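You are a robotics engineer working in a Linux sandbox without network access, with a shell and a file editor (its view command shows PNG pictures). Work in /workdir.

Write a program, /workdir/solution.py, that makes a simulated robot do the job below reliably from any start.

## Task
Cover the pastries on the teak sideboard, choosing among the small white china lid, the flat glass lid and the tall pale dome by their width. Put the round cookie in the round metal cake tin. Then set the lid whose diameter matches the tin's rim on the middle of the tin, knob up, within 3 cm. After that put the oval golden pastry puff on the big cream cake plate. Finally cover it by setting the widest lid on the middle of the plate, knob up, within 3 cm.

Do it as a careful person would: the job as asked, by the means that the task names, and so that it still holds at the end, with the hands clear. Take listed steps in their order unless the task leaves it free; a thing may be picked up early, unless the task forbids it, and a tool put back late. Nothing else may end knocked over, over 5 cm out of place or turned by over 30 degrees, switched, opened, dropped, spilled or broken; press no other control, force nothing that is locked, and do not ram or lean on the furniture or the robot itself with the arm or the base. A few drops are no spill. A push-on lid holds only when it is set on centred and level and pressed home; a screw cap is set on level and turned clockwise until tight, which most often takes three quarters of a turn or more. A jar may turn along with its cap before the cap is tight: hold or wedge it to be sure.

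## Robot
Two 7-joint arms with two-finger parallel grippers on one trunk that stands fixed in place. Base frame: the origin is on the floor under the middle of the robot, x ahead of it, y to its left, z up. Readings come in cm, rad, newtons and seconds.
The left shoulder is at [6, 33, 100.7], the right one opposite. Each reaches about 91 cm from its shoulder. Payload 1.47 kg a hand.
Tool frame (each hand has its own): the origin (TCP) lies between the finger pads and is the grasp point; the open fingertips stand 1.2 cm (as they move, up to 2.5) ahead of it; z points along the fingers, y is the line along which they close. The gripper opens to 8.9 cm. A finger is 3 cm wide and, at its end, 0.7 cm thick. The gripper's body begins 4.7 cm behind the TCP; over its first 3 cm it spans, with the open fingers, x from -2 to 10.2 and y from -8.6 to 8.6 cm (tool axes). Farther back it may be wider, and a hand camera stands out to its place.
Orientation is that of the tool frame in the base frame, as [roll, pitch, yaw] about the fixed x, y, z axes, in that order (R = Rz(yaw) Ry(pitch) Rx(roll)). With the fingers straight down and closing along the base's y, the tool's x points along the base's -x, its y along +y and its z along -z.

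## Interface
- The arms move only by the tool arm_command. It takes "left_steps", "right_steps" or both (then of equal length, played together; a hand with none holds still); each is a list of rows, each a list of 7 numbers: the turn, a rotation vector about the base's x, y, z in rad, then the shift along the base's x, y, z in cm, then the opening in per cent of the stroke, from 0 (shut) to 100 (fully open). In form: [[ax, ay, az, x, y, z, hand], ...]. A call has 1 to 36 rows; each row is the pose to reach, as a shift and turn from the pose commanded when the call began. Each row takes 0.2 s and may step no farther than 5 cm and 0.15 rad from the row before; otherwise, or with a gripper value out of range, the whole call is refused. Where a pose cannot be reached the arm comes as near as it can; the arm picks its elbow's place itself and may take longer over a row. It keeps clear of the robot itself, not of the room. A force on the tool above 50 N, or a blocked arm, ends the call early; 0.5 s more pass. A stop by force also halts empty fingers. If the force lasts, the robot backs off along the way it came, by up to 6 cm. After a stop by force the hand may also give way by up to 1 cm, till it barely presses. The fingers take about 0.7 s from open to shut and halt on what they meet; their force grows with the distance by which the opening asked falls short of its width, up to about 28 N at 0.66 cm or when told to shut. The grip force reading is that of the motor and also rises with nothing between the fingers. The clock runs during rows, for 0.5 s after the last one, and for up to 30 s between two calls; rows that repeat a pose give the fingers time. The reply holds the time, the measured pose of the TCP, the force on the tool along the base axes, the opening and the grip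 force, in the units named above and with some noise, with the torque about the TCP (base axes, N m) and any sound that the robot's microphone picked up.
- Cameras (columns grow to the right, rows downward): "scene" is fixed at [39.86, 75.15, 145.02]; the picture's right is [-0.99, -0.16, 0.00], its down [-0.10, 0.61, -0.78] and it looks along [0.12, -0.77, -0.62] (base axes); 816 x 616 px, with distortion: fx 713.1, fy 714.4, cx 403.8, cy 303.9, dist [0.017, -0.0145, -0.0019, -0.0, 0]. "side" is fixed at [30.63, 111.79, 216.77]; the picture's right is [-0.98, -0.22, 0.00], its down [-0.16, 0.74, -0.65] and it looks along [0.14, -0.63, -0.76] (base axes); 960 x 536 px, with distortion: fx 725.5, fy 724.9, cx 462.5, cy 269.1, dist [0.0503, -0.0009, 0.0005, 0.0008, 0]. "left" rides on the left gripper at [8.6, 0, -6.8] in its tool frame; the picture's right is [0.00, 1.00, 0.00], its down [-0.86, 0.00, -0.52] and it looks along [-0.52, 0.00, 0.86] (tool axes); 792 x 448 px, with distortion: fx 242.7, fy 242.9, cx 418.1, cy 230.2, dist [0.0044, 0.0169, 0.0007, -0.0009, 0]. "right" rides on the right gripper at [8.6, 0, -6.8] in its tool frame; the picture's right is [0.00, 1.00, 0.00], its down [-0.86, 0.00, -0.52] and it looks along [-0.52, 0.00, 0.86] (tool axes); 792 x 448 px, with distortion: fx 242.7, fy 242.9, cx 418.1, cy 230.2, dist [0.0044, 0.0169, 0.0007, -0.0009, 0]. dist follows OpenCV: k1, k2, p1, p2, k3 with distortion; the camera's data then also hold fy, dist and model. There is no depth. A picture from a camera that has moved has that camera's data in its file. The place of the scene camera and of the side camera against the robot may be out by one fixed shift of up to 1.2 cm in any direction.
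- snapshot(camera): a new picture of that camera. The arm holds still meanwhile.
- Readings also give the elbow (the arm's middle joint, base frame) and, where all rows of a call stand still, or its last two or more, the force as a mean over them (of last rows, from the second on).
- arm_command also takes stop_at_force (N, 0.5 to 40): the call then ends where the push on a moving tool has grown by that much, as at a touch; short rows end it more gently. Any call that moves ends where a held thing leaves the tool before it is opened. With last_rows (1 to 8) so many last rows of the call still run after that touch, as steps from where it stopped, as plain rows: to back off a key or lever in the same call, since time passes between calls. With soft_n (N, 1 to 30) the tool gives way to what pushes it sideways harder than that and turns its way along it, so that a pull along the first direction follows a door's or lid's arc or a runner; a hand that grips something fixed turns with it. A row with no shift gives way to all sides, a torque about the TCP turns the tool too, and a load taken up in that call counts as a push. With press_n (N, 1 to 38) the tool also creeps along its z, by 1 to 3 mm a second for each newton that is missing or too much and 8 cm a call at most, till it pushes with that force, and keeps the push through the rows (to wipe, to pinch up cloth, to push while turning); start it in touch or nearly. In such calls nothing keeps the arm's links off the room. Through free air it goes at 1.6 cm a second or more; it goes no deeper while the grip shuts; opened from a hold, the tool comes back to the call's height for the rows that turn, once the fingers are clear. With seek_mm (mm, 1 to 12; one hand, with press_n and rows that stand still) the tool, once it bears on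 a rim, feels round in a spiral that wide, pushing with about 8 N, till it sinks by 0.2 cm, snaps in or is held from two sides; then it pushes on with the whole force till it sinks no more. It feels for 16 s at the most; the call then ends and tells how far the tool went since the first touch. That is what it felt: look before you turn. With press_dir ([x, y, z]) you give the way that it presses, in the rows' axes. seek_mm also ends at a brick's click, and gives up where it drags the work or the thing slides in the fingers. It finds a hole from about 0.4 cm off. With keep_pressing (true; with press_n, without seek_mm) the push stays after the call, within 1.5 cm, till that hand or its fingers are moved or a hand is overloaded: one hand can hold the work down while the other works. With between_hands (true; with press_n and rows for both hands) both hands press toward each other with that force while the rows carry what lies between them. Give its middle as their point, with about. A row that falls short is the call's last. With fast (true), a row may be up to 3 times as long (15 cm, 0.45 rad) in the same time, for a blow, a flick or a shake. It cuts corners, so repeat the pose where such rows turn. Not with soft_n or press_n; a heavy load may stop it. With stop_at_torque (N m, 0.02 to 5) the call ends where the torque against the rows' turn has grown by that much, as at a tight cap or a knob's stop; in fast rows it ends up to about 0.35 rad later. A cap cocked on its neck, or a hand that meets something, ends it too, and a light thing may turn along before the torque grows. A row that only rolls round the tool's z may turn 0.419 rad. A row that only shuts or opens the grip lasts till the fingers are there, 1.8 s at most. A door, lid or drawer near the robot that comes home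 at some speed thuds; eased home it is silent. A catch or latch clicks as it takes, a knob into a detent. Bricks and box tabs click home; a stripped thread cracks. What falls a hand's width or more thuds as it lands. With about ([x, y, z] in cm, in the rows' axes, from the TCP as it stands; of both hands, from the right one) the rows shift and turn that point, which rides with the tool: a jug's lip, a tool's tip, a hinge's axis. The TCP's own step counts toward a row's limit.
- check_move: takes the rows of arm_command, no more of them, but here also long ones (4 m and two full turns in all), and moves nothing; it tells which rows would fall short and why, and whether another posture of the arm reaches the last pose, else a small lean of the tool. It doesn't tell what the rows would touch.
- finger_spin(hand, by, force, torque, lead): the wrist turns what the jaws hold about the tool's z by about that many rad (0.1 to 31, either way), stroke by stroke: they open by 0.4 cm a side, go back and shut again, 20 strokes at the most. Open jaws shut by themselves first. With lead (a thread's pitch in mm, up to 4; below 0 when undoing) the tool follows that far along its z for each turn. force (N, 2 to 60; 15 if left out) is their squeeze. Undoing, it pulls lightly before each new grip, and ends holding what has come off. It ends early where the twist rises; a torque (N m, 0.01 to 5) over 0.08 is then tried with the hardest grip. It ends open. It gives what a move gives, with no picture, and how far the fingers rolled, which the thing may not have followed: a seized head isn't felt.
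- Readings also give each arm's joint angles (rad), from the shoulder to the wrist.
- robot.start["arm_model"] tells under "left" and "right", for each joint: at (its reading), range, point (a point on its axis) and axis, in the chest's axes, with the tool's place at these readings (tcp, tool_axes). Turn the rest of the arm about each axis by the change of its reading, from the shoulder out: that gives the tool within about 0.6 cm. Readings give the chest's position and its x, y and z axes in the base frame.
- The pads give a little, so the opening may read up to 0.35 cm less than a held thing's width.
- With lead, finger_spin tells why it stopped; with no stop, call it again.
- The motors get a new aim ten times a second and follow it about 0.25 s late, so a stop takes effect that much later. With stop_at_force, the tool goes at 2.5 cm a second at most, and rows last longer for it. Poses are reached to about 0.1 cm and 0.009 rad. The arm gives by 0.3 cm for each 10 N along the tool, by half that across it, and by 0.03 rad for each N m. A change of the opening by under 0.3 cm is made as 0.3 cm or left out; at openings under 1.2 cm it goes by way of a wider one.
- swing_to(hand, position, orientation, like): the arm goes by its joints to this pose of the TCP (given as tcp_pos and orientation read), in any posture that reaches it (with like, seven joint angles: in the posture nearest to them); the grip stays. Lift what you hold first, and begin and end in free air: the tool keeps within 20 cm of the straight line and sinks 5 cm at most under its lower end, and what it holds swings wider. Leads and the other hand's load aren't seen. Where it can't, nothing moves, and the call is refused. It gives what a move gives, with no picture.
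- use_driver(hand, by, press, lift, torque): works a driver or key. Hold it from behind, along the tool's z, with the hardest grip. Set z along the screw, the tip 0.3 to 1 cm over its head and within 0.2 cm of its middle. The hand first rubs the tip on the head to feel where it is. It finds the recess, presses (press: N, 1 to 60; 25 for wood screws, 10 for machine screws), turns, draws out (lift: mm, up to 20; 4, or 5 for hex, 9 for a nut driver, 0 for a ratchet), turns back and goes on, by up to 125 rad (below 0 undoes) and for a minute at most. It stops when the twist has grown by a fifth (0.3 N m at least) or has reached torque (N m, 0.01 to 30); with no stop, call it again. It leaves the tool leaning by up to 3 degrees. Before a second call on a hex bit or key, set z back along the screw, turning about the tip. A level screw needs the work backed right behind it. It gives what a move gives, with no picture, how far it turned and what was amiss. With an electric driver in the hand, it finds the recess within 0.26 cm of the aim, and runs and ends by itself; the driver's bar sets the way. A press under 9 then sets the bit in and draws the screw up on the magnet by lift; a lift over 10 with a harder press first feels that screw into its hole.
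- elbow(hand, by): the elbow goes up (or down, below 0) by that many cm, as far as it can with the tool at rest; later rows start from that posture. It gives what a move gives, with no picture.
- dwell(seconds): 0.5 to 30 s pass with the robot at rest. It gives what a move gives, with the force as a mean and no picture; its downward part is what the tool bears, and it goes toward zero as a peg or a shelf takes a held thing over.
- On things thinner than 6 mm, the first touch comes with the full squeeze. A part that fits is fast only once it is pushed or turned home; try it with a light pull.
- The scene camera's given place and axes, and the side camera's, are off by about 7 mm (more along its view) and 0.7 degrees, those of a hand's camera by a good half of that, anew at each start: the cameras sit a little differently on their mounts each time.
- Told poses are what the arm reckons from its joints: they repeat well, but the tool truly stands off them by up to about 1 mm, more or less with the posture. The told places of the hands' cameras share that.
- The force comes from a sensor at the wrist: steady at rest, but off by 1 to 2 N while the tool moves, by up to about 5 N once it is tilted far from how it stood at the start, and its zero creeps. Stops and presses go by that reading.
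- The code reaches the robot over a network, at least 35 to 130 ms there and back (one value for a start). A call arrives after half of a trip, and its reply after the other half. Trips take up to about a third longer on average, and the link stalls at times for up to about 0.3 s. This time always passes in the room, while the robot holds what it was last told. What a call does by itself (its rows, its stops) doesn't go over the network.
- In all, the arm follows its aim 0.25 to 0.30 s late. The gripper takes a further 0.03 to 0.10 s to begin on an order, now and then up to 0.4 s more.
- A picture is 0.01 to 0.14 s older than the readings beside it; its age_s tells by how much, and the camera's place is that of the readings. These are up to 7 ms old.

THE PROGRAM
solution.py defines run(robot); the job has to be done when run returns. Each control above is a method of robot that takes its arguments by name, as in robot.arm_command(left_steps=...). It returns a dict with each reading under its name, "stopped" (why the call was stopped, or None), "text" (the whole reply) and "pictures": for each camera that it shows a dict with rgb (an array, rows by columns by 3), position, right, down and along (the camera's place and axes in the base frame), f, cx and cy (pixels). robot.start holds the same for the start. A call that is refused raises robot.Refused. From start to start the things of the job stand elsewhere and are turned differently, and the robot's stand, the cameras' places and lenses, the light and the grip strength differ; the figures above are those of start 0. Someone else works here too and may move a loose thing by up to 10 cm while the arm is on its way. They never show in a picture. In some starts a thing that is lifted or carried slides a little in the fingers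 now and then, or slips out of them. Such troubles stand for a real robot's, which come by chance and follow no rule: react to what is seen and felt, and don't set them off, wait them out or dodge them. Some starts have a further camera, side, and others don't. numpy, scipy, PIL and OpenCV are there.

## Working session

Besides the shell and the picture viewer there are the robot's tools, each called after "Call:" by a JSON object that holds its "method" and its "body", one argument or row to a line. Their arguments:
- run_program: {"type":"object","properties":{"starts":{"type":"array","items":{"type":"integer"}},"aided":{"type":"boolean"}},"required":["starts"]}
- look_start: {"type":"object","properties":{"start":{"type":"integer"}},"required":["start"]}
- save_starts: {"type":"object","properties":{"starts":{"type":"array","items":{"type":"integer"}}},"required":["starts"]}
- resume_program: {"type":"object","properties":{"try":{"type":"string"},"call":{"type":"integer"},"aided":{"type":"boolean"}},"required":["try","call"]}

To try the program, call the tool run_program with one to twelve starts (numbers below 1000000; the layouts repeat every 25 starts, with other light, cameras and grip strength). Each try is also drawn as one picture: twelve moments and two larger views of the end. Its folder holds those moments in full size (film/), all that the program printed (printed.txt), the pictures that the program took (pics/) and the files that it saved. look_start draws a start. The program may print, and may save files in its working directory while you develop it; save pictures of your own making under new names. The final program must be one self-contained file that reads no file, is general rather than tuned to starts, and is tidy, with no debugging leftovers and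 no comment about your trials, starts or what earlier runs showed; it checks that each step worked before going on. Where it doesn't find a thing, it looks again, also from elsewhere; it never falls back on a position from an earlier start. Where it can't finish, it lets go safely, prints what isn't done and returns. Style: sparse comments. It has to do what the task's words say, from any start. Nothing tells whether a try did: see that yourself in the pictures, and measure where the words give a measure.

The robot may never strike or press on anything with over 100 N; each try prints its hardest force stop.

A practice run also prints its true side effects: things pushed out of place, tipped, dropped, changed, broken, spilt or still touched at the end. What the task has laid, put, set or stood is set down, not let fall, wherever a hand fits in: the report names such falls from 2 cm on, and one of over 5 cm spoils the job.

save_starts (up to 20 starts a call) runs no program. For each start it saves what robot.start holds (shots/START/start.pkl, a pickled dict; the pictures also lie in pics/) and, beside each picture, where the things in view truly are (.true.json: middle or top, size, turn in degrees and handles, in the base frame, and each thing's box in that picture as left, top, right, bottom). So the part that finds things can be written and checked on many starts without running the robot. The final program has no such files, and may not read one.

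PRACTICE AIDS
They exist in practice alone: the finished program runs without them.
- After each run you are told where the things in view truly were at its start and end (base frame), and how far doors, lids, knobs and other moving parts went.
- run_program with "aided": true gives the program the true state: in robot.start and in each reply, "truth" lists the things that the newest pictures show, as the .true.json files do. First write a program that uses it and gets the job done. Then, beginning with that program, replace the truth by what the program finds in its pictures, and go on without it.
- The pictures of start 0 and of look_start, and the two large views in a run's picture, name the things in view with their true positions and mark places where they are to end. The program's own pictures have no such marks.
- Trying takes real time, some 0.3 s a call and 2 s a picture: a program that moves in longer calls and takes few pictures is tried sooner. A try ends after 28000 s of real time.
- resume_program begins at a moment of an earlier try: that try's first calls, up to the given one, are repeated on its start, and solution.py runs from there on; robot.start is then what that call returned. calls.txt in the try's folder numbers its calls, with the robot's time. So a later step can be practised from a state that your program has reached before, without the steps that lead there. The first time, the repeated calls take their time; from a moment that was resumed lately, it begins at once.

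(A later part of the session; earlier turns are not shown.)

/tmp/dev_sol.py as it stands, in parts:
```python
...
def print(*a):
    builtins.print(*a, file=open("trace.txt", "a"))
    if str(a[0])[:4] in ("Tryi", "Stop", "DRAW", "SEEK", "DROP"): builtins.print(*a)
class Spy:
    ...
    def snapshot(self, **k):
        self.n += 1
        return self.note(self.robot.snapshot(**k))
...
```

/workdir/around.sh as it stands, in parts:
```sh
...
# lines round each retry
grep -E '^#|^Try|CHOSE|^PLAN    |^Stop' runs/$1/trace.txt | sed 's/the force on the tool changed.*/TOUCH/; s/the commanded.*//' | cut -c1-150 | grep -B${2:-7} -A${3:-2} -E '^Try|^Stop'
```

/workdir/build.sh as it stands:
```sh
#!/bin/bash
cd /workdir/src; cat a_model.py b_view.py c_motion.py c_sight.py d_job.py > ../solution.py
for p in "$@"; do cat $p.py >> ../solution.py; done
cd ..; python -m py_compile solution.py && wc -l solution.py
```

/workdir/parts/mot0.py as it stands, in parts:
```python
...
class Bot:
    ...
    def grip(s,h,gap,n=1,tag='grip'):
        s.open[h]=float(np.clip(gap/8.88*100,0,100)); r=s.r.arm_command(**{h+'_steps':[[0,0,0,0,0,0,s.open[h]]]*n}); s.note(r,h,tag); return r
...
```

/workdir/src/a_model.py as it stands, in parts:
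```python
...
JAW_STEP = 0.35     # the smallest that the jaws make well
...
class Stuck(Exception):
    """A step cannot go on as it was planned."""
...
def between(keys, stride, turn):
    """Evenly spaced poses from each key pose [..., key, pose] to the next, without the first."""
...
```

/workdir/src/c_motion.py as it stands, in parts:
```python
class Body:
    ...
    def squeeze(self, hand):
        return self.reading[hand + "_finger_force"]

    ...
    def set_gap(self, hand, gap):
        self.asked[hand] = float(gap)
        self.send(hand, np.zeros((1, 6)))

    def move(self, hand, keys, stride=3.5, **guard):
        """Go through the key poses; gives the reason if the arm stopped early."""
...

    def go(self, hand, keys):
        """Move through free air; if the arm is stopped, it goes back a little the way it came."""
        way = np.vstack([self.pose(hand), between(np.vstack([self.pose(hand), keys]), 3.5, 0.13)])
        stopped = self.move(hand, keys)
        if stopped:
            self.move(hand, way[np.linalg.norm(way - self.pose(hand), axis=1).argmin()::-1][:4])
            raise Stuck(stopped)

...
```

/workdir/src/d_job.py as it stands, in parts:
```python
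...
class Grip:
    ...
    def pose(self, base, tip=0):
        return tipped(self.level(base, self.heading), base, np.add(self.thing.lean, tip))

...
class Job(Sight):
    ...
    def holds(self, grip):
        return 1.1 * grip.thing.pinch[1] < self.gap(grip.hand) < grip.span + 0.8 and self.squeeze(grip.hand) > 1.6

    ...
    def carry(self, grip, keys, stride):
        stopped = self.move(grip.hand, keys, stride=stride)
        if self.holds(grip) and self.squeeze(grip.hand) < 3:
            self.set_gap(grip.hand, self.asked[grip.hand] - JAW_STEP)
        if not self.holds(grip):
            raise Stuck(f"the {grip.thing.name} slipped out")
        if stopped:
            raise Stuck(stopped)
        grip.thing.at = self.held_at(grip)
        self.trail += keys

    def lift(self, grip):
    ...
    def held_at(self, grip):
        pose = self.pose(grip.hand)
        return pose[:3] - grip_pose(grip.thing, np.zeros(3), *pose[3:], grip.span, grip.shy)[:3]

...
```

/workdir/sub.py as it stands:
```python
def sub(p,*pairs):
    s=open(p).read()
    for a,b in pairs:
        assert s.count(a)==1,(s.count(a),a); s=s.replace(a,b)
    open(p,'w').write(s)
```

View /workdir/m.png

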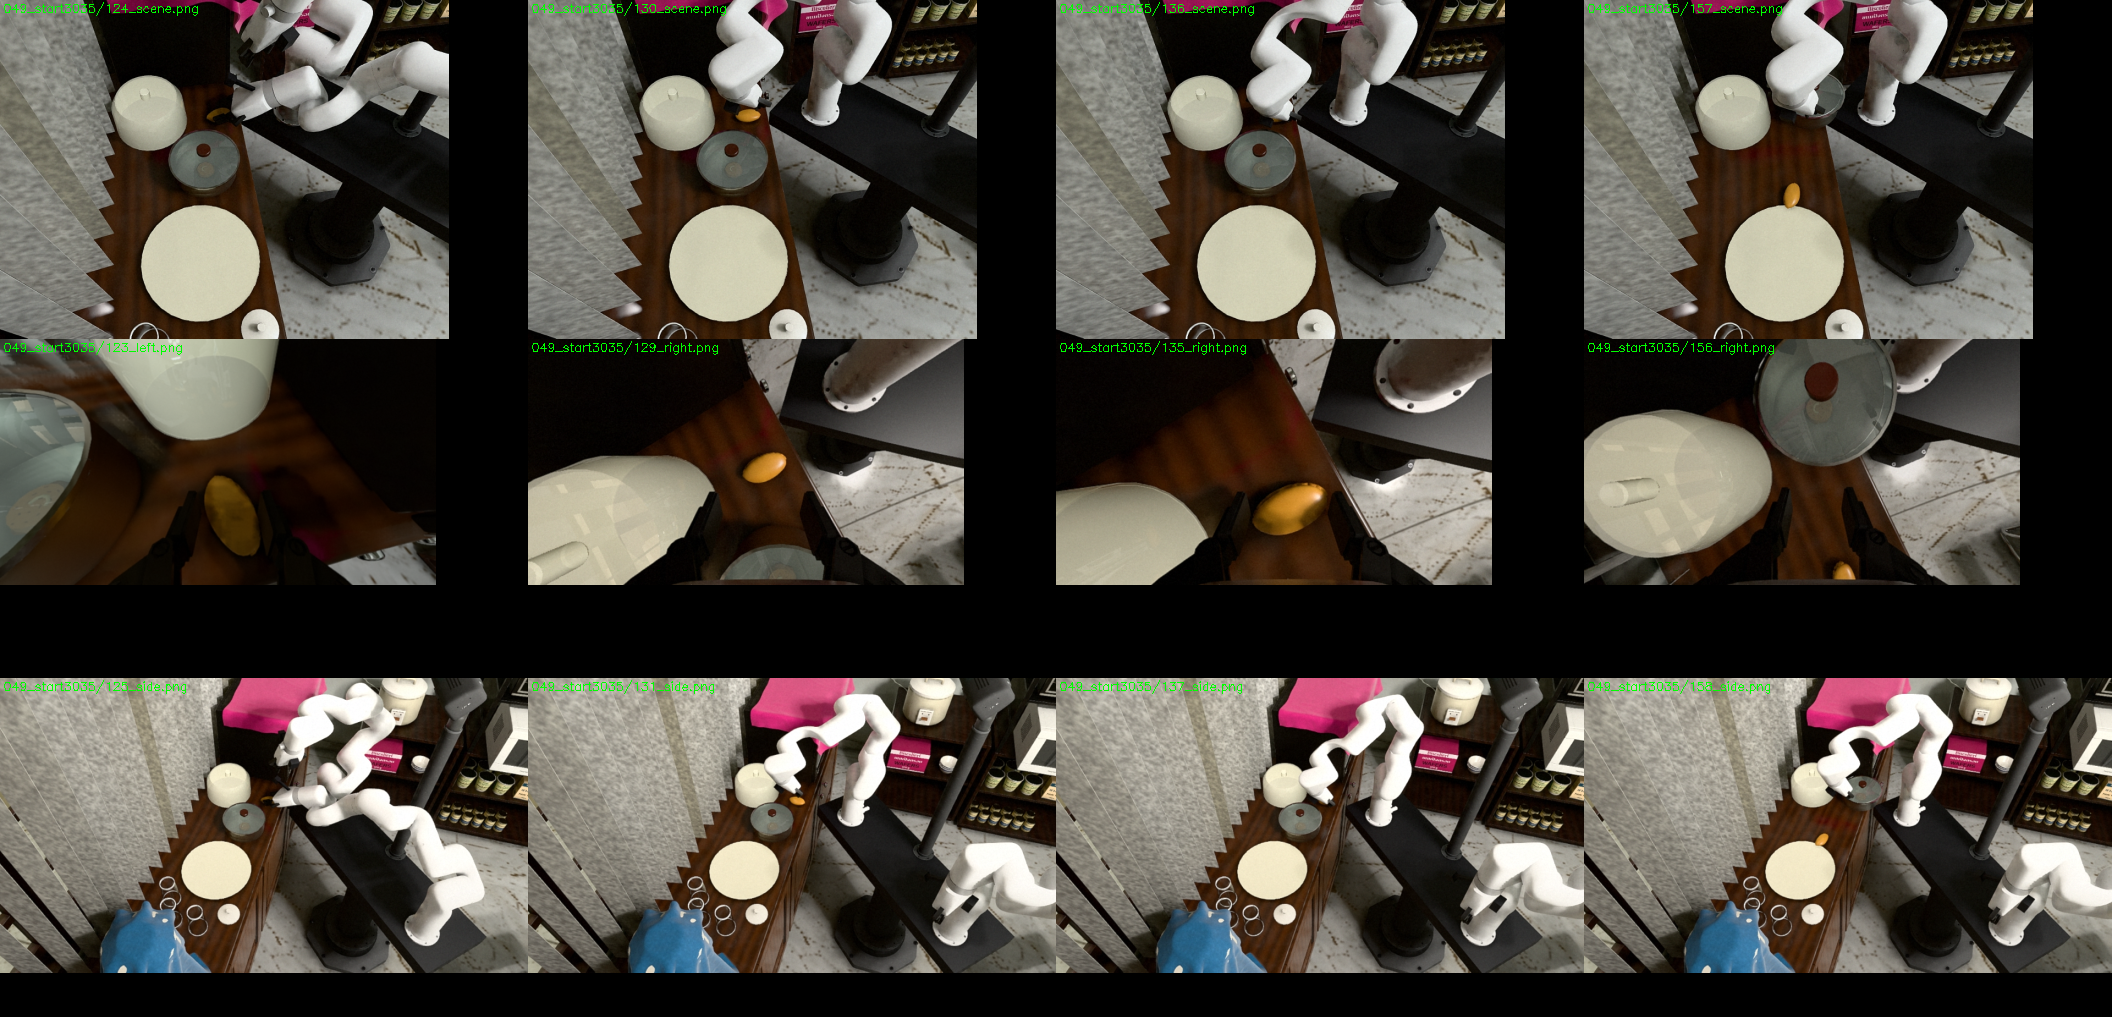

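```bash
cd /workdir; cat > solution.py <<'E'
def run(robot):
    s = robot.start
    for h in ("left", "right"):
        print(h, s[h + "_tcp_pos"], s[h + "_orientation"], "F", s[h + "_force"], "gap", s[h + "_finger_gap"], "grip", s[h + "_finger_force"])
    print(s.get("stopped"))
    robot.snapshot(camera="right"); robot.snapshot(camera="scene")
E
cat runs/049_start3021/calls.txt | awk 'NR>55{printf "%s:%s%s ", $1, $2, substr($4,1,1)}'; ls runs/049_start3021/pics | grep 'left.png\|right.png' | tr '\n' ' ' | sed 's/.png//g'
```

```text
56:82.8a 57:83.0s 58:83.2s 59:83.3s 60:89.7a 61:89.8s 62:90.0s 63:90.2s 64:93.9a 65:94.1s 66:95.5a 67:95.7s 68:95.9s 69:96.1s 70:97.8a 71:97.9s 72:98.1s 73:98.3s 74:101.9a 75:102.1s 76:102.2s 77:102.4s 78:106.3a 79:106.4s 80:108.2a 81:108.3s 82:108.5s 83:108.7s 84:110.2a 85:110.3s 86:110.5s 87:110.7s 88:117.2a 89:117.3s 90:117.5s 91:117.7s 92:121.6a 93:121.8s 94:123.1a 95:123.3s 96:123.4s 97:123.6s 98:125.3a 99:125.4s 100:125.6s 101:125.8s 102:132.5a 103:132.6s 104:132.8s 105:133.0s 106:136.8a 107:136.9s 108:138.6a 109:138.8s 110:138.9s 111:139.1s 112:140.8a 113:141.0s 114:141.2s 115:141.4s 116:147.8a 117:147.9s 118:148.1s 119:148.4s 120:152.3a 121:152.4s 122:154.4a 123:154.5s 124:154.8s 125:155.0s 126:156.7a 127:156.9s 128:157.0s 129:157.2s 130:167.1a 131:171.5a 132:175.7a 133:175.8s 134:176.0s 135:176.2s 136:179.7a 137:179.8s 138:182.0a 139:182.1s 140:182.3s 141:182.5s 142:183.8a 143:184.9a 144:186.2a 145:187.3a 146:188.4a 147:189.5a 148:190.7a 149:191.8a 150:192.8a 151:193.8a 152:195.1a 153:195.9a 154:198.4a 155:200.4a 156:201.8a 157:203.1a 158:203.2s 159:203.4s 160:203.6s 161:211.0a 162:211.1s 163:211.3s 164:211.5s 165:215.0a 166:215.1s 167:217.3a 168:217.5s 169:217.7s 170:217.8s 171:219.2a 172:220.2a 173:221.3a 174:222.3a 175:223.5a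 176:224.6a 177:225.8a 178:226.7a 179:229.4a 180:230.4a 181:232.7a 182:235.0a 183:236.1a 184:237.5a 185:237.6s 186:237.8s 187:238.0s 188:240.9a 189:241.0s 190:241.2s 191:241.4s 192:244.9a 193:245.0s 194:247.1a 195:247.3s 196:247.4s 197:247.6s 198:248.9a 199:250.4a 200:251.4a 201:252.5a 202:253.8a 203:255.4a 204:260.6a 205:260.7s 206:260.9s 207:261.1s 208:262.2a 209:264.4a 210:267.8a 211:268.9a 212:270.2a 213:270.3s 214:270.5s 215:270.7s 216:275.2a 217:275.4s 218:275.5s 219:275.7s 220:280.0a 221:280.1s 222:282.2a 223:282.4s 224:282.6s 225:282.8s 226:284.7a 227:285.9a 228:288.0a 229:293.2a 230:293.4s 231:293.6s 232:293.8s 233:296.1a 234:297.4a 235:299.3a 236:300.4a 237:301.7a 238:301.8s 239:302.0s 240:302.2s 241:306.0a 242:306.1s 243:306.3s 244:306.5s 000_left 000_right 006_left 009_left 013_left 018_left 030_left 039_left 044_left 048_left 051_left 059_left 068_left 073_left 077_left 080_left 084_left 088_left 092_left 095_left 099_left 104_left 108_left 110_left 114_left 119_left 123_left 125_left 129_left 133_left 137_left 139_left 143_left 150_right 154_right 156_right 177_right 181_right 185_right 187_right 205_right 209_right 213_right 215_right 226_right 234_right 238_right 242_right 244_right 251_right 259_right 263_right 
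```

Call:
{"method": "resume_program", "body": {
  "try": "049_start3035",
  "call": 129
}}

```text
start 3035: the program ran to its end; ended at 184 s after 2 calls; force stops 0; side effects: curry puff is still touched; picture: runs/050_start3035/film.png
truly, at the start (base frame, cm): cashew cookie middle [28.6, -43.6, 83.4], turned 121.0 degrees; round cake tin middle [45.3, -38.2, 86.0], turned -135.0 degrees; glass pot lid middle [60.1, -51.6, 85.2], turned -135.0 degrees; curry puff middle [22.4, -50.3, 84.3], turned 108.0 degrees; cake plate middle [65.8, -23.3, 83.9], turned -135.0 degrees; cake dome middle [41.6, -61.3, 89.5], turned -135.0 degrees; china mug lid middle [70.0, -3.5, 84.5], turned -135.0 degrees; back blind slat middle [55.8, -67.2, 145.5], turned to 0.0 degrees (shut -2.0, open 70.0); back blind slat middle [61.2, -61.8, 145.5], turned to 0.0 degrees (shut -2.0, open 70.0)
truly, at the end (base frame, cm): cashew cookie middle [45.5, -38.0, 83.7], turned -167.0 degrees; round cake tin middle [45.3, -38.2, 86.0], turned -135.0 degrees; glass pot lid middle [45.4, -38.1, 91.2], turned -145.0 degrees; curry puff middle [63.0, -24.3, 87.5], turned -135.0 degrees; cake plate middle [65.8, -23.3, 83.9], turned -135.0 degrees; cake dome middle [41.6, -61.3, 89.5], turned -135.0 degrees; china mug lid middle [70.0, -3.5, 84.5], turned -135.0 degrees; drinking glass middle [86.3, -19.8, 88.8], turned -135.0 degrees; drinking glass middle [82.0, -4.2, 88.8], turned -135.0 degrees; drinking glass middle [89.1, -11.3, 88.8], turned -135.0 degrees; thai tea box middle [46.7, -35.5, 52.1], turned -127.0 degrees
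truly, parts that move: back blind slat turns from -2 (shut) to 70 (open) degrees: 0 at the start, 0 to 0 on the way, 0 at the end; back blind slat turns from -2 (shut) to 70 (open) degrees: 0 at the start, 0 to 0 on the way, 0 at the end; teak sideboard eighth door turns from 0 (shut) to 100 (open) degrees: 0 at the start, 0 to 0 on the way, 0 at the end; big black oven door turns from 0 (shut) to 88 (open) degrees: 0 at the start, 0 to 0 on the way, 0 at the end
left [26.99, 35.83, 112.84] [3.141, 0.003, -1.302] F [0.1, 0.2, -0.1] gap 5.28 grip 0.0
right [62.07, -25.28, 89.5] [-3.026, -0.518, -2.073] F [0.3, 0.2, -0.5] gap 3.69 grip 3.4
stopped in row 20 (right hand): the held thing left the tool; the commanded pose is now the measured one
```

View /workdir/runs/049_start3021/film.png

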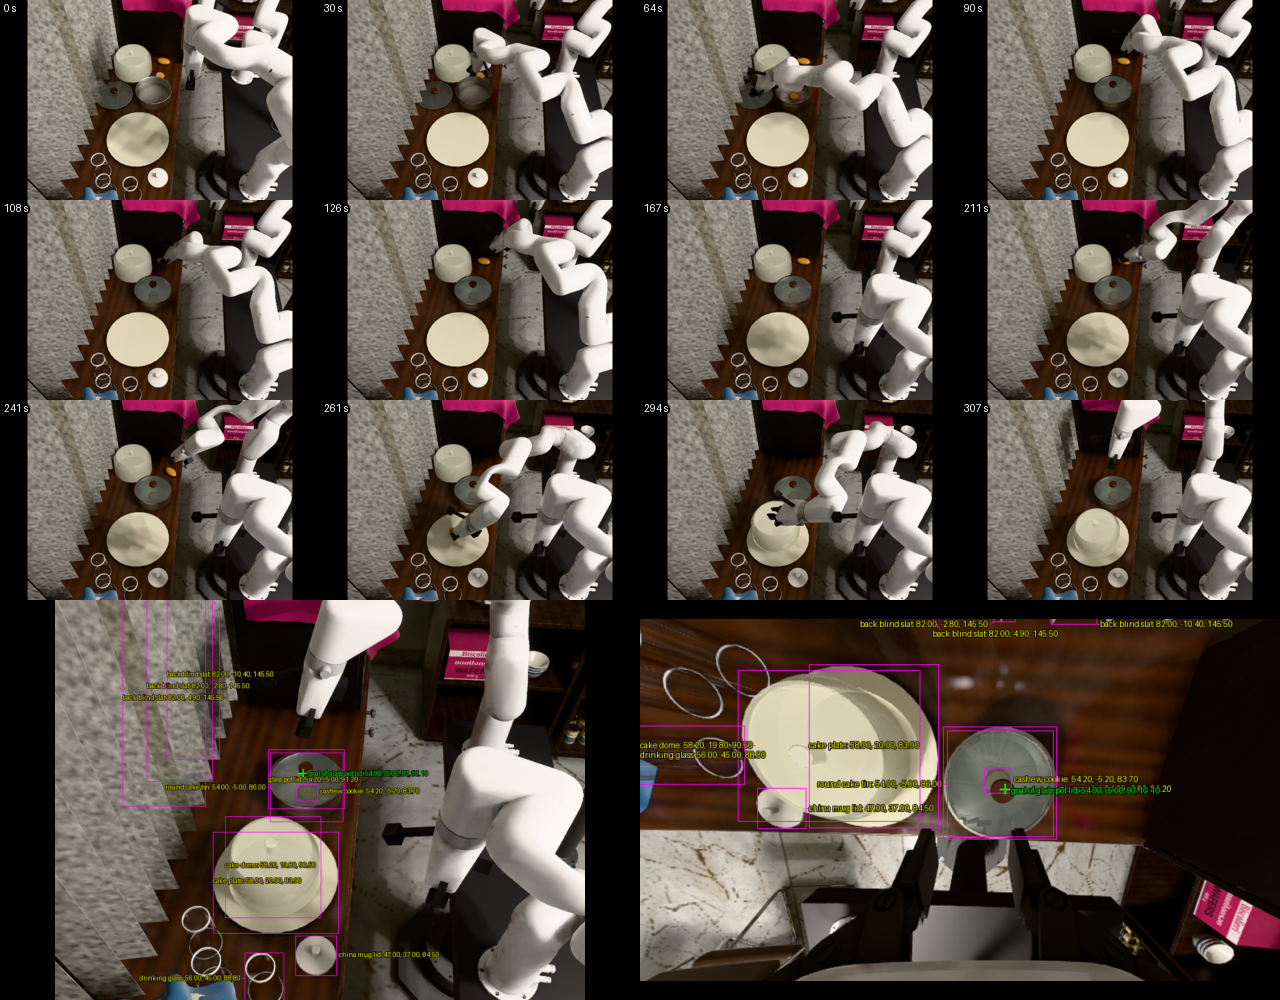

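```bash
cd /workdir; cat > /tmp/e.py <<'E'
from sub import sub
sub('src/d_job.py',('''        stopped = self.move(grip.hand, keys, stride=stride)
        if self.holds(grip) and self.squeeze(grip.hand) < 3:
            self.set_gap(grip.hand, self.asked[grip.hand] - JAW_STEP)
        if not self.holds(grip):
            raise Stuck(f"the {grip.thing.name} slipped out")
        if stopped:
            raise Stuck(stopped)
        grip.thing.at = self.held_at(grip)
        self.trail += keys
''','''        """Take the held thing through the key poses, noting the way, and go on if it only shifts in the fingers."""
        hand, way = grip.hand, between(np.vstack([self.pose(grip.hand), keys]), stride, 0.13)
        while len(way):
            stopped = self.move(hand, way, stride=1.2 * stride)
            passed = self.nearest(hand, way) + 1 if stopped else len(way)
            self.trail, way = [*self.trail, *way[:passed]], way[passed:]
            if self.holds(grip) and self.squeeze(hand) < 3:
                self.set_gap(hand, self.asked[hand] - JAW_STEP)
            if not self.holds(grip):
                raise Stuck(f"the {grip.thing.name} slipped out")
            if stopped and "left the tool" not in stopped:
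                raise Stuck(stopped)
        grip.thing.at = self.held_at(grip)
'''))
sub('src/c_motion.py',('''    def go(self, hand, keys):
''','''    def nearest(self, hand, way):
        return np.linalg.norm(way - self.pose(hand), axis=1).argmin()

    def go(self, hand, keys):
'''),('way[np.linalg.norm(way - self.pose(hand), axis=1).argmin()::-1][:4]','way[self.nearest(hand, way)::-1][:4]'))
E
PYTHONPATH=. python /tmp/e.py; ./build.sh dev aided_tail; cat tr.sh
```

```text
1290 solution.py
#!/bin/bash
# short digest of a trace
for r in "$@"; do echo "== $r"; awk '/^CHOSE/ || /^DROP/ || /^Try/ || /^Stop/ || /^DRAW/ || /^SEEK/ {print substr($0,1,130)} /FIT/ { m=0; for(i=1;i<=NF;i++){ if($i=="moved") m=$(i+1); } c=0; for(i=1;i<=NF;i++) if($i=="(was") c=$(i-1); if (m>1.5 && c>0.33 && $0 !~ /#0 /) print substr($0,1,150) } /^#/ { if (($0 ~ /gap/) && ($0 ~ / n1 /) ) { g=$0; sub(/.*gap /,"",g); split(g,a," "); f=a[2]+0; if (f>1.5) print $1, "close", a[1], a[2] } if ($0 ~ /left the|blocked|fell|above 50|exceed/) print substr($0,1,170) }' runs/$r/trace.txt; done
```

Call:
{"method": "run_program", "body": {
  "starts": [3021],
  "aided": true
}}

```text
start 3021: the program ran to its end; ended at 320 s after 246 calls; force stops 0; side effects: none; picture: runs/051_start3021/film.png
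truly, at the start (base frame, cm): cashew cookie middle [52.6, -20.1, 83.4], turned -178.0 degrees; round cake tin middle [54.0, -5.0, 86.0], turned -90.0 degrees; glass pot lid middle [74.0, -4.0, 85.2], turned -90.0 degrees; curry puff middle [51.7, -30.4, 84.3], turned 166.0 degrees; cake plate middle [58.0, 20.0, 83.9], turned -90.0 degrees; cake dome middle [67.7, -24.0, 89.5], turned -90.0 degrees; china mug lid middle [47.0, 37.0, 84.5], turned -90.0 degrees
truly, at the end (base frame, cm): cashew cookie middle [54.6, -5.4, 83.7], turned -173.0 degrees; round cake tin middle [54.0, -5.0, 86.0], turned -90.0 degrees; glass pot lid middle [54.4, -5.1, 91.2], turned -90.0 degrees; curry puff middle [58.5, 19.8, 85.1], turned 161.0 degrees; cake plate middle [58.0, 20.0, 83.9], turned -90.0 degrees; cake dome middle [58.2, 19.9, 90.5], turned -67.0 degrees; china mug lid middle [47.0, 37.0, 84.5], turned -90.0 degrees; drinking glass middle [56.0, 45.0, 88.8], turned -90.0 degrees; back blind slat middle [82.0, -2.8, 145.5], turned to 0.0 degrees (shut -2.0, open 70.0); back blind slat middle [82.0, 4.9, 145.5], turned to 0.0 degrees (shut -2.0, open 70.0)
truly, parts that move: big black oven door turns from 0 (shut) to 88 (open) degrees: 0 at the start, 0 to 0 on the way, 0 at the end; back blind slat turns from -2 (shut) to 70 (open) degrees: 0 at the start, 0 to 0 on the way, 0 at the end; back blind slat turns from -2 (shut) to 70 (open) degrees: 0 at the start, 0 to 0 on the way, 0 at the end; teak sideboard eighth door turns from 0 (shut) to 100 (open) degrees: 0 at the start, 0 to 0 on the way, 0 at the end
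Trying again: the puff slipped out
```

```bash
cd /workdir; T=runs/051_start3021/trace.txt; grep ROOM $T | cut -c1-60; awk '/PLAN puff/{f=1} /PLAN dome/{f=0} f' $T | grep -v "FIT \(cookie\|tin\|plate\|china\|glass\|dome\)" | sed 's/the force on the tool changed.*/TOUCH/; s/ V \[.*//; s/cpu.*//; s/  */ /g' | cut -c1-150 | head -64
```

```text
ROOM [ 40.54 -35.44   0.  ] -0.1 {'scene': array([1.43, 0.81
PLAN puff left cost 49.5 hd -9 tilt 33 roll -13 swing 38 shy 0.0 short 0.2 aside [0.91 2.39] span 3.9 skew 1
PLAN binds s1:0.0@3/b15 miss 0.03 @ 17 of 20
PLAN puff right cost 125.8 hd -58 tilt 46 roll -5 swing 64 shy 0.0 short 1.0 aside [1.61 0.27] span 5.8 skew -48
PLAN binds s15:0.1@3/b5 miss 0.05 @ 3 of 20
PLAN puff left cost 49.3 hd -9 tilt 31 roll -13 swing 29 shy 0.0 short 0.2 aside [0.11 2.07] span 3.8 skew 2
PLAN binds s1:0.0@3/b15 miss 0.05 @ 15 of 20
CHOSE puff l49!
PLAN puff left cost 59.7 hd -20 tilt 53 roll -5 swing 11 shy 0.0 short 0.0 aside [-0.96 0.75] span 4.0 skew -9
PLAN binds s1:0.1@2/b15 miss 0.04 @ 5 of 16
PLAN puff right cost 137.2 hd -69 tilt 44 roll 4 swing -3 shy 0.0 short 0.5 aside [-0.85 0.23] span 6.0 skew -59
PLAN binds s2:1.2@2/b29 s15:-0.0@3/b5 miss 0.04 @ 14 of 17
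PLAN puff left cost 52.5 hd -14 tilt 39 roll -10 swing 18 shy 0.0 short 0.1 aside [-0.61 1.25] span 3.9 skew -3
PLAN binds s1:0.0@3/b15 miss 0.05 @ 9 of 17
CHOSE puff l53!
#58 88.7 l n8 [ 47.29 -26.92 94.87] [-11. 39. -14.] F[-0.4, 0.3, 0.1] gap 5.61 0.0N 
 FIT puff v1 #61 0.92 (was 0.84) [ 51.64 -30.47 83. ] yaw -15 lean [0. 0.] moved 0.2 err 0.1 tilt 0 
#62 92.9 l n3 [ 50.11 -29.35 88.9 ] [-11. 39. -14.] F[0.2, 0.1, 0.5] gap 5.61 0.0N 
 FIT puff v1 #63 0.82 (was 0.79) [ 51.65 -30.43 83. ] yaw -13 lean [0. 0.] moved 0.0 err 0.1 tilt 0 
#64 95.2 l n7 [ 50.82 -29.61 87.46] [-11. 39. -14.] F[-0.3, 3.2, 0.6] gap 5.61 0.0N in row 7 (left hand): TOUCH
 FIT puff v1 #67 0.71 (was 0.70) [ 51.67 -30.51 83. ] yaw -13 lean [0. 0.] moved 0.1 err 0.1 tilt 0 
#68 97.5 l n3 [ 48.43 -28.34 94.5 ] [-10. 39. -14.] F[-0.3, -0.1, 0.6] gap 5.61 0.0N 
 FIT puff v3 #71 1.30 (was 1.29) [ 51.67 -30.5 83. ] yaw -14 lean [0. 0.] moved 0.1 err 0.1 tilt 0 
PLAN puff left cost 45.0 hd -9 tilt 37 roll -12 swing 36 shy 0.0 short 0.0 aside [-1.11 4.46] span 3.8 skew 4
PLAN binds s1:0.0@3/b15 miss 0.04 @ 17 of 20
PLAN puff right cost 120.0 hd -62 tilt 44 roll -2 swing 59 shy 0.0 short 0.3 aside [0.48 0.1 ] span 5.8 skew -49
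PLAN binds s15:0.0@3/b5 miss 0.05 @ 3 of 20
PLAN puff left cost 42.0 hd -13 tilt 38 roll -10 swing 37 shy 0.0 short 0.0 aside [0.58 1.75] span 3.8 skew 1
PLAN binds s1:0.0@3/b15 miss 0.05 @ 19 of 20
PLAN puff right cost 121.1 hd -57 tilt 45 roll -6 swing 67 shy 0.0 short 0.0 aside [1.08 0.21] span 5.7 skew -44
PLAN binds s15:0.2@3/b5 miss 0.04 @ 3 of 20
CHOSE puff l42!
PLAN puff left cost 42.9 hd -10 tilt 37 roll -12 swing 13 shy 0.0 short 0.0 aside [-0.34 1.68] span 3.8 skew 3
PLAN binds s1:0.1@3/b15 miss 0.05 @ 8 of 17
PLAN puff right cost 135.2 hd -67 tilt 44 roll 2 swing -2 shy 0.0 short 0.6 aside [-0.24 0.21] span 5.9 skew -54
PLAN binds s2:1.2@2/b29 s9:1.4@14/b5 s13:1.5@14/b5 s15:-0.0@3/b5 miss 0.04 @ 14 of 17
PLAN puff left cost 42.8 hd -13 tilt 39 roll -10 swing 12 shy 0.0 short 0.1 aside [-0.77 1.44] span 3.8 skew 1
PLAN binds s1:0.1@3/b15 miss 0.05 @ 9 of 17
PLAN puff right cost 130.1 hd -67 tilt 45 roll 2 swing -4 shy 0.0 short 0.8 aside [ 1.9 -0.09] span 5.8 skew -53
PLAN binds s15:0.0@3/b5 miss 0.05 @ 3 of 17
CHOSE puff l43!
#72 105.1 l n5 [ 47.03 -26.66 94.83] [-10. 39. -12.] F[0.2, 0.0, -0.1] gap 5.61 0.1N 
 FIT puff v1 #75 0.90 (was 0.89) [ 51.62 -30.5 83. ] yaw -14 lean [0. 0.] moved 0.0 err 0.1 tilt 0 
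#76 109.4 l n3 [ 50.07 -29.47 88.99] [-11. 39. -13.] F[-0.1, 0.1, 0.7] gap 5.61 0.0N 
 FIT puff v1 #77 0.80 (was 0.77) [ 51.63 -30.45 83. ] yaw -14 lean [0. 0.] moved 0.1 err 0.1 tilt 0 
#78 111.2 l n7 [ 50.4 -29.48 88.17] [-11. 39. -13.] F[-1.0, 3.7, 0.1] gap 5.61 0.0N in row 5 (left hand): TOUCH
 FIT puff v1 #81 0.73 (was 0.69) [ 51.62 -30.43 83. ] yaw -13 lean [0. 0.] moved 0.0 err 0.1 tilt 0 
#82 113.5 l n3 [ 48.1 -28.28 95.25] [-10. 39. -12.] F[-0.3, 0.3, 0.3] gap 5.61 0.1N 
 FIT puff v3 #85 1.37 (was 1.36) [ 51.66 -30.5 83. ] yaw -15 lean [0. 0.] moved 0.1 err 0.1 tilt 0 
PLAN puff left cost 51.9 hd -29 tilt 46 roll 2 swing 24 shy 0.0 short 0.2 aside [-0.15 1.68] span 4.0 skew -14
PLAN binds s1:-0.0@3/b15 miss 0.03 @ 8 of 20
PLAN puff right cost 118.7 hd -61 tilt 46 roll -4 swing 72 shy 0.0 short 0.4 aside [1.24 0.93] span 5.7 skew -46
PLAN binds s15:0.1@3/b5 miss 0.04 @ 3 of 20
PLAN puff left cost 41.0 hd -13 tilt 34 roll -10 swing 25 shy 0.0 short 0.3 aside [0.22 2.27] span 3.8 skew 1
PLAN binds s1:0.1@3/b15 miss 0.04 @ 13 of 20
PLAN puff right cost 120.3 hd -63 tilt 47 roll -0 swing 69 shy 0.0 short 0.0 aside [2.47 0.41] span 5.7 skew -48
PLAN binds s15:0.2@1/b5 miss 0.04 @ 3 of 20
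CHOSE puff l41!
PLAN puff left cost 41.2 hd -12 tilt 40 roll -11 swing 11 shy 0.0 short 0.1 aside [-0.53 1.44] span 3.8 skew 3
PLAN binds s1:0.1@3/b15 miss 0.05 @ 7 of 17
PLAN puff right cost 133.0 hd -67 tilt 43 roll 2 swing -2 shy 0.0 short 0.6 aside [-0.13 -0.03] span 5.8 skew -53
PLAN binds s2:0.9@2/b29 s15:-0.0@3/b5 miss 0.05 @ 14 of 17
PLAN puff left cost 41.4 hd -17 tilt 42 roll -7 swing 18 shy 0.0 short 0.2 aside [0.42 1.38] span 3.9 skew -2
PLAN binds s1:0.0@2/b15 miss 0.05 @ 8 of 17
PLAN puff right cost 130.0 hd -63 tilt 46 roll -2 swing -3 shy 0.0 short 0.6 aside [2.01 0.74] span 5.7 skew -49
```

```bash
cd /workdir; T=runs/051_start3021/trace.txt; awk '/^#82 /{f=1} /PLAN dome/{f=0} f' $T | grep -v "FIT \|PLAN" | sed 's/the force on the tool changed.*/TOUCH/; s/in row.*hand)://; s/  */ /g' | cut -c1-125 | awk '/CHOSE|TOUCH|Try|DRAW|SEEK|left the/ || ($0 ~ /gap/ && $0 !~ / 0\.[01]N/)' | head -48; grep -l "^DRAW" runs/*/trace.txt | tr '\n' ' '
```

```text
CHOSE puff l41!
CHOSE puff l41!
#92 127.5 l n7 [ 50.73 -29.6 87.51] [-11. 40. -12.] F[-0.3, 1.7, 0.7] gap 5.31 0.1N TOUCH
CHOSE puff l42!
CHOSE puff l43!
#106 143.5 l n7 [ 50.68 -29.5 88.08] [-12. 37. -10.] F[0.0, 2.0, 0.5] gap 5.31 0.1N TOUCH
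CHOSE puff l41!
CHOSE puff l41!
#120 160.1 l n7 [ 50.57 -29.48 88.11] [-11. 36. -12.] F[-0.1, -0.2, 0.2] gap 5.31 0.0N TOUCH
CHOSE puff r124!
CHOSE puff l40
#134 176.4 l n7 [ 50.29 -29.54 87.88] [ -6. 45. -17.] F[-0.1, 0.3, 0.1] gap 5.31 0.1N TOUCH
CHOSE puff r123!
CHOSE puff r132!
#154 207.4 r n1 [ 51.54 -29.84 85.89] [ -1. 46. -64.] F[0.0, 0.1, 0.2] gap 5.81 0.3N 
#155 208.4 r n1 [ 51.54 -29.83 85.93] [ -1. 46. -64.] F[0.1, 0.3, 1.0] gap 5.45 0.3N 
#156 209.5 r n1 [ 51.55 -29.81 85.91] [ -1. 46. -64.] F[-0.4, 0.3, 2.4] gap 5.28 4.4N 
#158 211.7 r n1 [ 51.57 -29.79 85.92] [ -1. 46. -64.] F[-1.4, 0.4, 3.2] gap 4.92 20.8N 
#159 212.4 r n2 [ 51.54 -29.89 86.25] [ -2. 46. -64.] F[0.0, 0.3, -0.2] gap 4.95 0.0N the held thing left the tool; the comma
Trying again: the puff slipped out
CHOSE puff r57!
CHOSE puff r51
#175 231.9 r n1 [ 51.36 -30. 85.95] [ -6. 57. -32.] F[0.2, 0.1, 0.7] gap 4.03 1.3N 
#176 233.0 r n1 [ 51.36 -30. 85.96] [ -6. 57. -32.] F[0.2, 0.2, 0.2] gap 3.89 5.0N 
#178 235.1 r n1 [ 51.37 -30.02 86. ] [ -6. 57. -32.] F[0.1, 0.4, 0.8] gap 3.8 6.0N 
#179 236.2 r n2 [ 51.24 -29.96 86.92] [ -7. 56. -32.] F[0.0, 0.1, -0.4] gap 3.8 5.0N 
#180 237.0 r n1 [ 51.33 -29.98 87. ] [ -6. 56. -32.] F[0.0, 0.4, -0.6] gap 3.8 5.3N 
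#181 239.8 r n10 [ 46.71 -21.8 87.15] [ -7. 56. -31.] F[0.1, 0.3, -0.7] gap 3.8 4.9N 
#182 240.9 r n2 [ 46.72 -21.81 87.77] [ -7. 56. -32.] F[0.1, 0.2, -0.3] gap 3.76 5.4N 
#183 243.2 r n8 [ 46.75 -21.78 86.42] [ -7. 56. -32.] F[0.0, 0.2, -0.5] gap 3.76 4.9N 
#184 245.5 r n22 [ 46.75 -21.78 86.01] [ -7. 56. -31.] F[-0.2, 0.6, 0.5] gap 3.76 4.6N TOUCH
#186 247.8 r n3 [ 43.5 -19.15 93.68] [ -7. 56. -31.] F[-0.1, 0.2, -0.4] gap 4.79 0.2N 
CHOSE puff r22
#201 261.5 r n1 [ 46.55 -21.91 86.12] [ -2. 38. -32.] F[0.0, 0.5, 0.3] gap 3.7 3.2N 
#203 263.7 r n1 [ 46.55 -21.9 86.11] [ -2. 38. -32.] F[0.4, 0.6, 0.3] gap 3.6 6.1N 
#204 264.9 r n3 [ 46.51 -21.92 87.11] [ -2. 38. -32.] F[0.0, 0.3, -0.6] gap 3.6 5.8N 
#205 266.6 r n5 [ 48.33 -21.1 88.7 ] [ -2. 38. -32.] F[-0.4, 0.3, -0.6] gap 3.6 5.7N 
#206 271.7 r n22 [57.67 20.16 89.49] [ -2. 39. -17.] F[-0.1, 0.7, -0.7] gap 3.6 5.9N 
#210 273.4 r n1 [57.7 20.16 88.95] [ -2. 39. -17.] F[0.1, 0.5, -0.4] gap 3.6 6.2N 
#211 275.6 r n8 [57.7 20.19 87.66] [ -2. 39. -17.] F[0.1, 0.4, -0.4] gap 3.6 5.5N 
#212 279.1 r n21 [57.72 20.2 86.94] [ -2. 39. -17.] F[0.0, 0.2, 0.3] gap 3.6 5.6N TOUCH
runs/019_start0/trace.txt runs/021_start25/trace.txt runs/024_start0/trace.txt runs/024_start13/trace.txt runs/024_start3/trace.txt runs/025_start0/trace.txt runs/025_start13/trace.txt runs/025_start3/trace.txt 
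```

```bash
cd /workdir; for r in 021_start25 024_start0 025_start0 025_start13 025_start3; do echo == $r; grep -A12 "^DRAW" runs/$r/trace.txt | grep "^DRAW\|^#\|FIT \(puff\|cookie\)" | sed 's/the force on the tool changed.*/TOUCH/; s/in row.*hand)://; s/  */ /g; s/cpu.*//' | cut -c1-130 | head -9; done
```

```text
== 021_start25
DRAW glass lid [79. 1. 83.] [78.02 6. 83. ]
#5 16.4 l n10 [75.69 8.19 92.37] [ 0. 48. -42.] F[-0.3, 0.9, -0.4] gap 0.0 19.1N 
#6 20.6 l n20 [77.33 6.82 86.93] [ 0. 48. -43.] F[-0.2, 0.7, -0.2] gap 0.0 18.8N TOUCH
#7 22.9 l n9 [76.34 11.67 85.61] [ -0. 48. -43.] F[-0.3, -1.2, 3.2] gap 0.0 19.3N 
#8 24.8 l n3 [74.78 13.36 92.38] [ 0. 48. -43.] F[-0.2, 0.9, -0.4] gap 0.0 18.7N 
DRAWN glass lid [78.02 6. 83. ] [79.0, 1.0, 85.2]
DRAW puff [ 50.1 -23.4 83. ] [ 54.11 -21.41 83. ]
#12 29.3 l n14 [ 47.78 -20.13 93.49] [ -0. 61. -56.] F[-0.3, 0.6, -0.5] gap 0.0 18.9N 
#13 33.7 l n19 [ 49.4 -22.28 87.81] [ 0. 60. -56.] F[-0.4, 1.6, 0.4] gap 0.0 18.7N TOUCH
== 024_start0
DRAWN no side: 0
 FIT puff v4 #0 1.35 (was 0.00) [ 50.17 -23.45 83. ] yaw 54 lean [0. 0.] moved 0.0 err 0.1 tilt 0 
 FIT cookie v4 #0 1.44 (was 0.00) [ 52.87 -13.51 83. ] yaw 0 lean [0. 0.] moved 0.0 err 0.3 tilt 0 
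#1 7.1 r n8 [ 27.28 -35.18 113.12] [ -0. 2. 160.] F[-0.2, 0.6, 0.5] gap 8.88 0.0N 
#2 10.4 l n13 [ 46.76 8.87 114.45] [ 0. 6. -92.] F[-0.1, -0.1, -0.2] gap 8.88 0.1N 
#3 13.6 l n13 [ 57.48 5.57 112.17] [ 0. 16. -3.] F[0.1, -0.1, -0.2] gap 8.88 0.0N 
DRAWN [33.51 31.22 83. ] [79.0, 1.0, 85.2]
#19 33.8 l n13 [ 52.67 -13.94 95.4 ] [ 0. 1. 57.] F[0.2, 0.4, -0.4] gap 6.49 0.1N 
 FIT cookie v1 #22 0.84 (was 0.83) [ 53.05 -13.69 83. ] yaw 0 lean [0. 0.] moved 0.4 err 0.1 tilt 0 
== 025_start0
DRAWN [34.95 31.75 83. ] [80.3, 1.0, 85.2]
#22 38.1 l n3 [74.57 1.05 96.37] [ 0. 48. -3.] F[0.3, 0.2, -0.4] gap 5.89 0.1N 
 FIT cookie v2 #24 0.62 (was 0.61) [ 52.85 -13.84 83. ] yaw 0 lean [0. 0.] moved 0.4 err 0.3 tilt 0 
 FIT puff v2 #24 0.68 (was 0.66) [ 50.02 -23.89 83. ] yaw 61 lean [0. 0.] moved 0.1 err 0.5 tilt 0 
#25 42.8 l n2 [77.26 1.22 90.6 ] [ 0. 47. -3.] F[0.1, -0.2, 0.1] gap 5.89 0.0N 
DRAWN [35.66 31.45 83. ] [81.0, 0.7, 85.2]
#40 61.5 l n11 [ 52.35 -13.99 95.27] [ 0. 1. 52.] F[0.7, 0.4, -0.3] gap 6.51 0.0N 
 FIT cookie v1 #42 0.85 (was 0.81) [ 53.06 -13.63 83. ] yaw 0 lean [0. 0.] moved 0.6 err 0.1 tilt 0 
 FIT puff v2 #42 0.94 (was 0.86) [ 50.09 -23.7 83. ] yaw 57 lean [0. 0.] moved 0.3 err 0.3 tilt 0 
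== 025_start13
DRAWN [35.06 31.62 83. ] [75.7, -3.9, 85.2]
#22 38.4 l n3 [69.24 -4.08 96.34] [ 0. 48. -1.] F[0.2, 0.5, 0.2] gap 5.88 0.2N 
 FIT cookie v2 #24 0.43 (was 0.43) [ 50.88 -20.83 83. ] yaw 0 lean [0. 0.] moved 0.4 err 0.4 tilt 0 
 FIT puff v2 #24 0.78 (was 0.75) [ 46.82 -29.47 83. ] yaw 113 lean [0. 0.] moved 0.1 err 0.3 tilt 0 
#25 43.2 l n2 [72.69 -3.97 90.58] [-0. 49. 0.] F[0.2, 0.2, 0.0] gap 5.88 0.0N 
DRAWN [35.41 31.09 83. ] [76.1, -4.5, 85.2]
#39 60.6 l n10 [ 50.18 -18.66 95.34] [ 0. 2. 41.] F[0.0, 0.0, -0.4] gap 6.53 0.0N 
 FIT cookie v1 #41 0.87 (was 0.86) [ 50.54 -20.4 83. ] yaw 0 lean [0. 0.] moved 0.2 err 0.2 tilt 0 
 FIT puff v2 #41 0.63 (was 0.62) [ 46.6 -29.46 83. ] yaw 109 lean [0. 0.] moved 0.1 err 0.2 tilt 0 
== 025_start3
DRAWN [33.61 31.23 83. ] [79.0, 6.0, 85.2]
#10 23.5 l n3 [73.44 6.23 96.23] [ 0. 48. -3.] F[0.0, -0.1, -0.2] gap 5.87 0.1N 
 FIT cookie v2 #12 0.16 (was -0.00) [52.54 3.89 83.3 ] yaw 0 lean [0. 0.] moved 11.7 err 12.0 tilt 0 
 FIT puff v2 #12 0.02 (was -0.00) [55.96 -9.79 83. ] yaw 77 lean [0. 0.] moved 11.1 err 11.7 tilt 0 
#13 28.2 l n2 [76.11 6.23 90.64] [ 0. 48. -3.] F[0.0, -0.1, 0.4] gap 5.87 0.1N 
```

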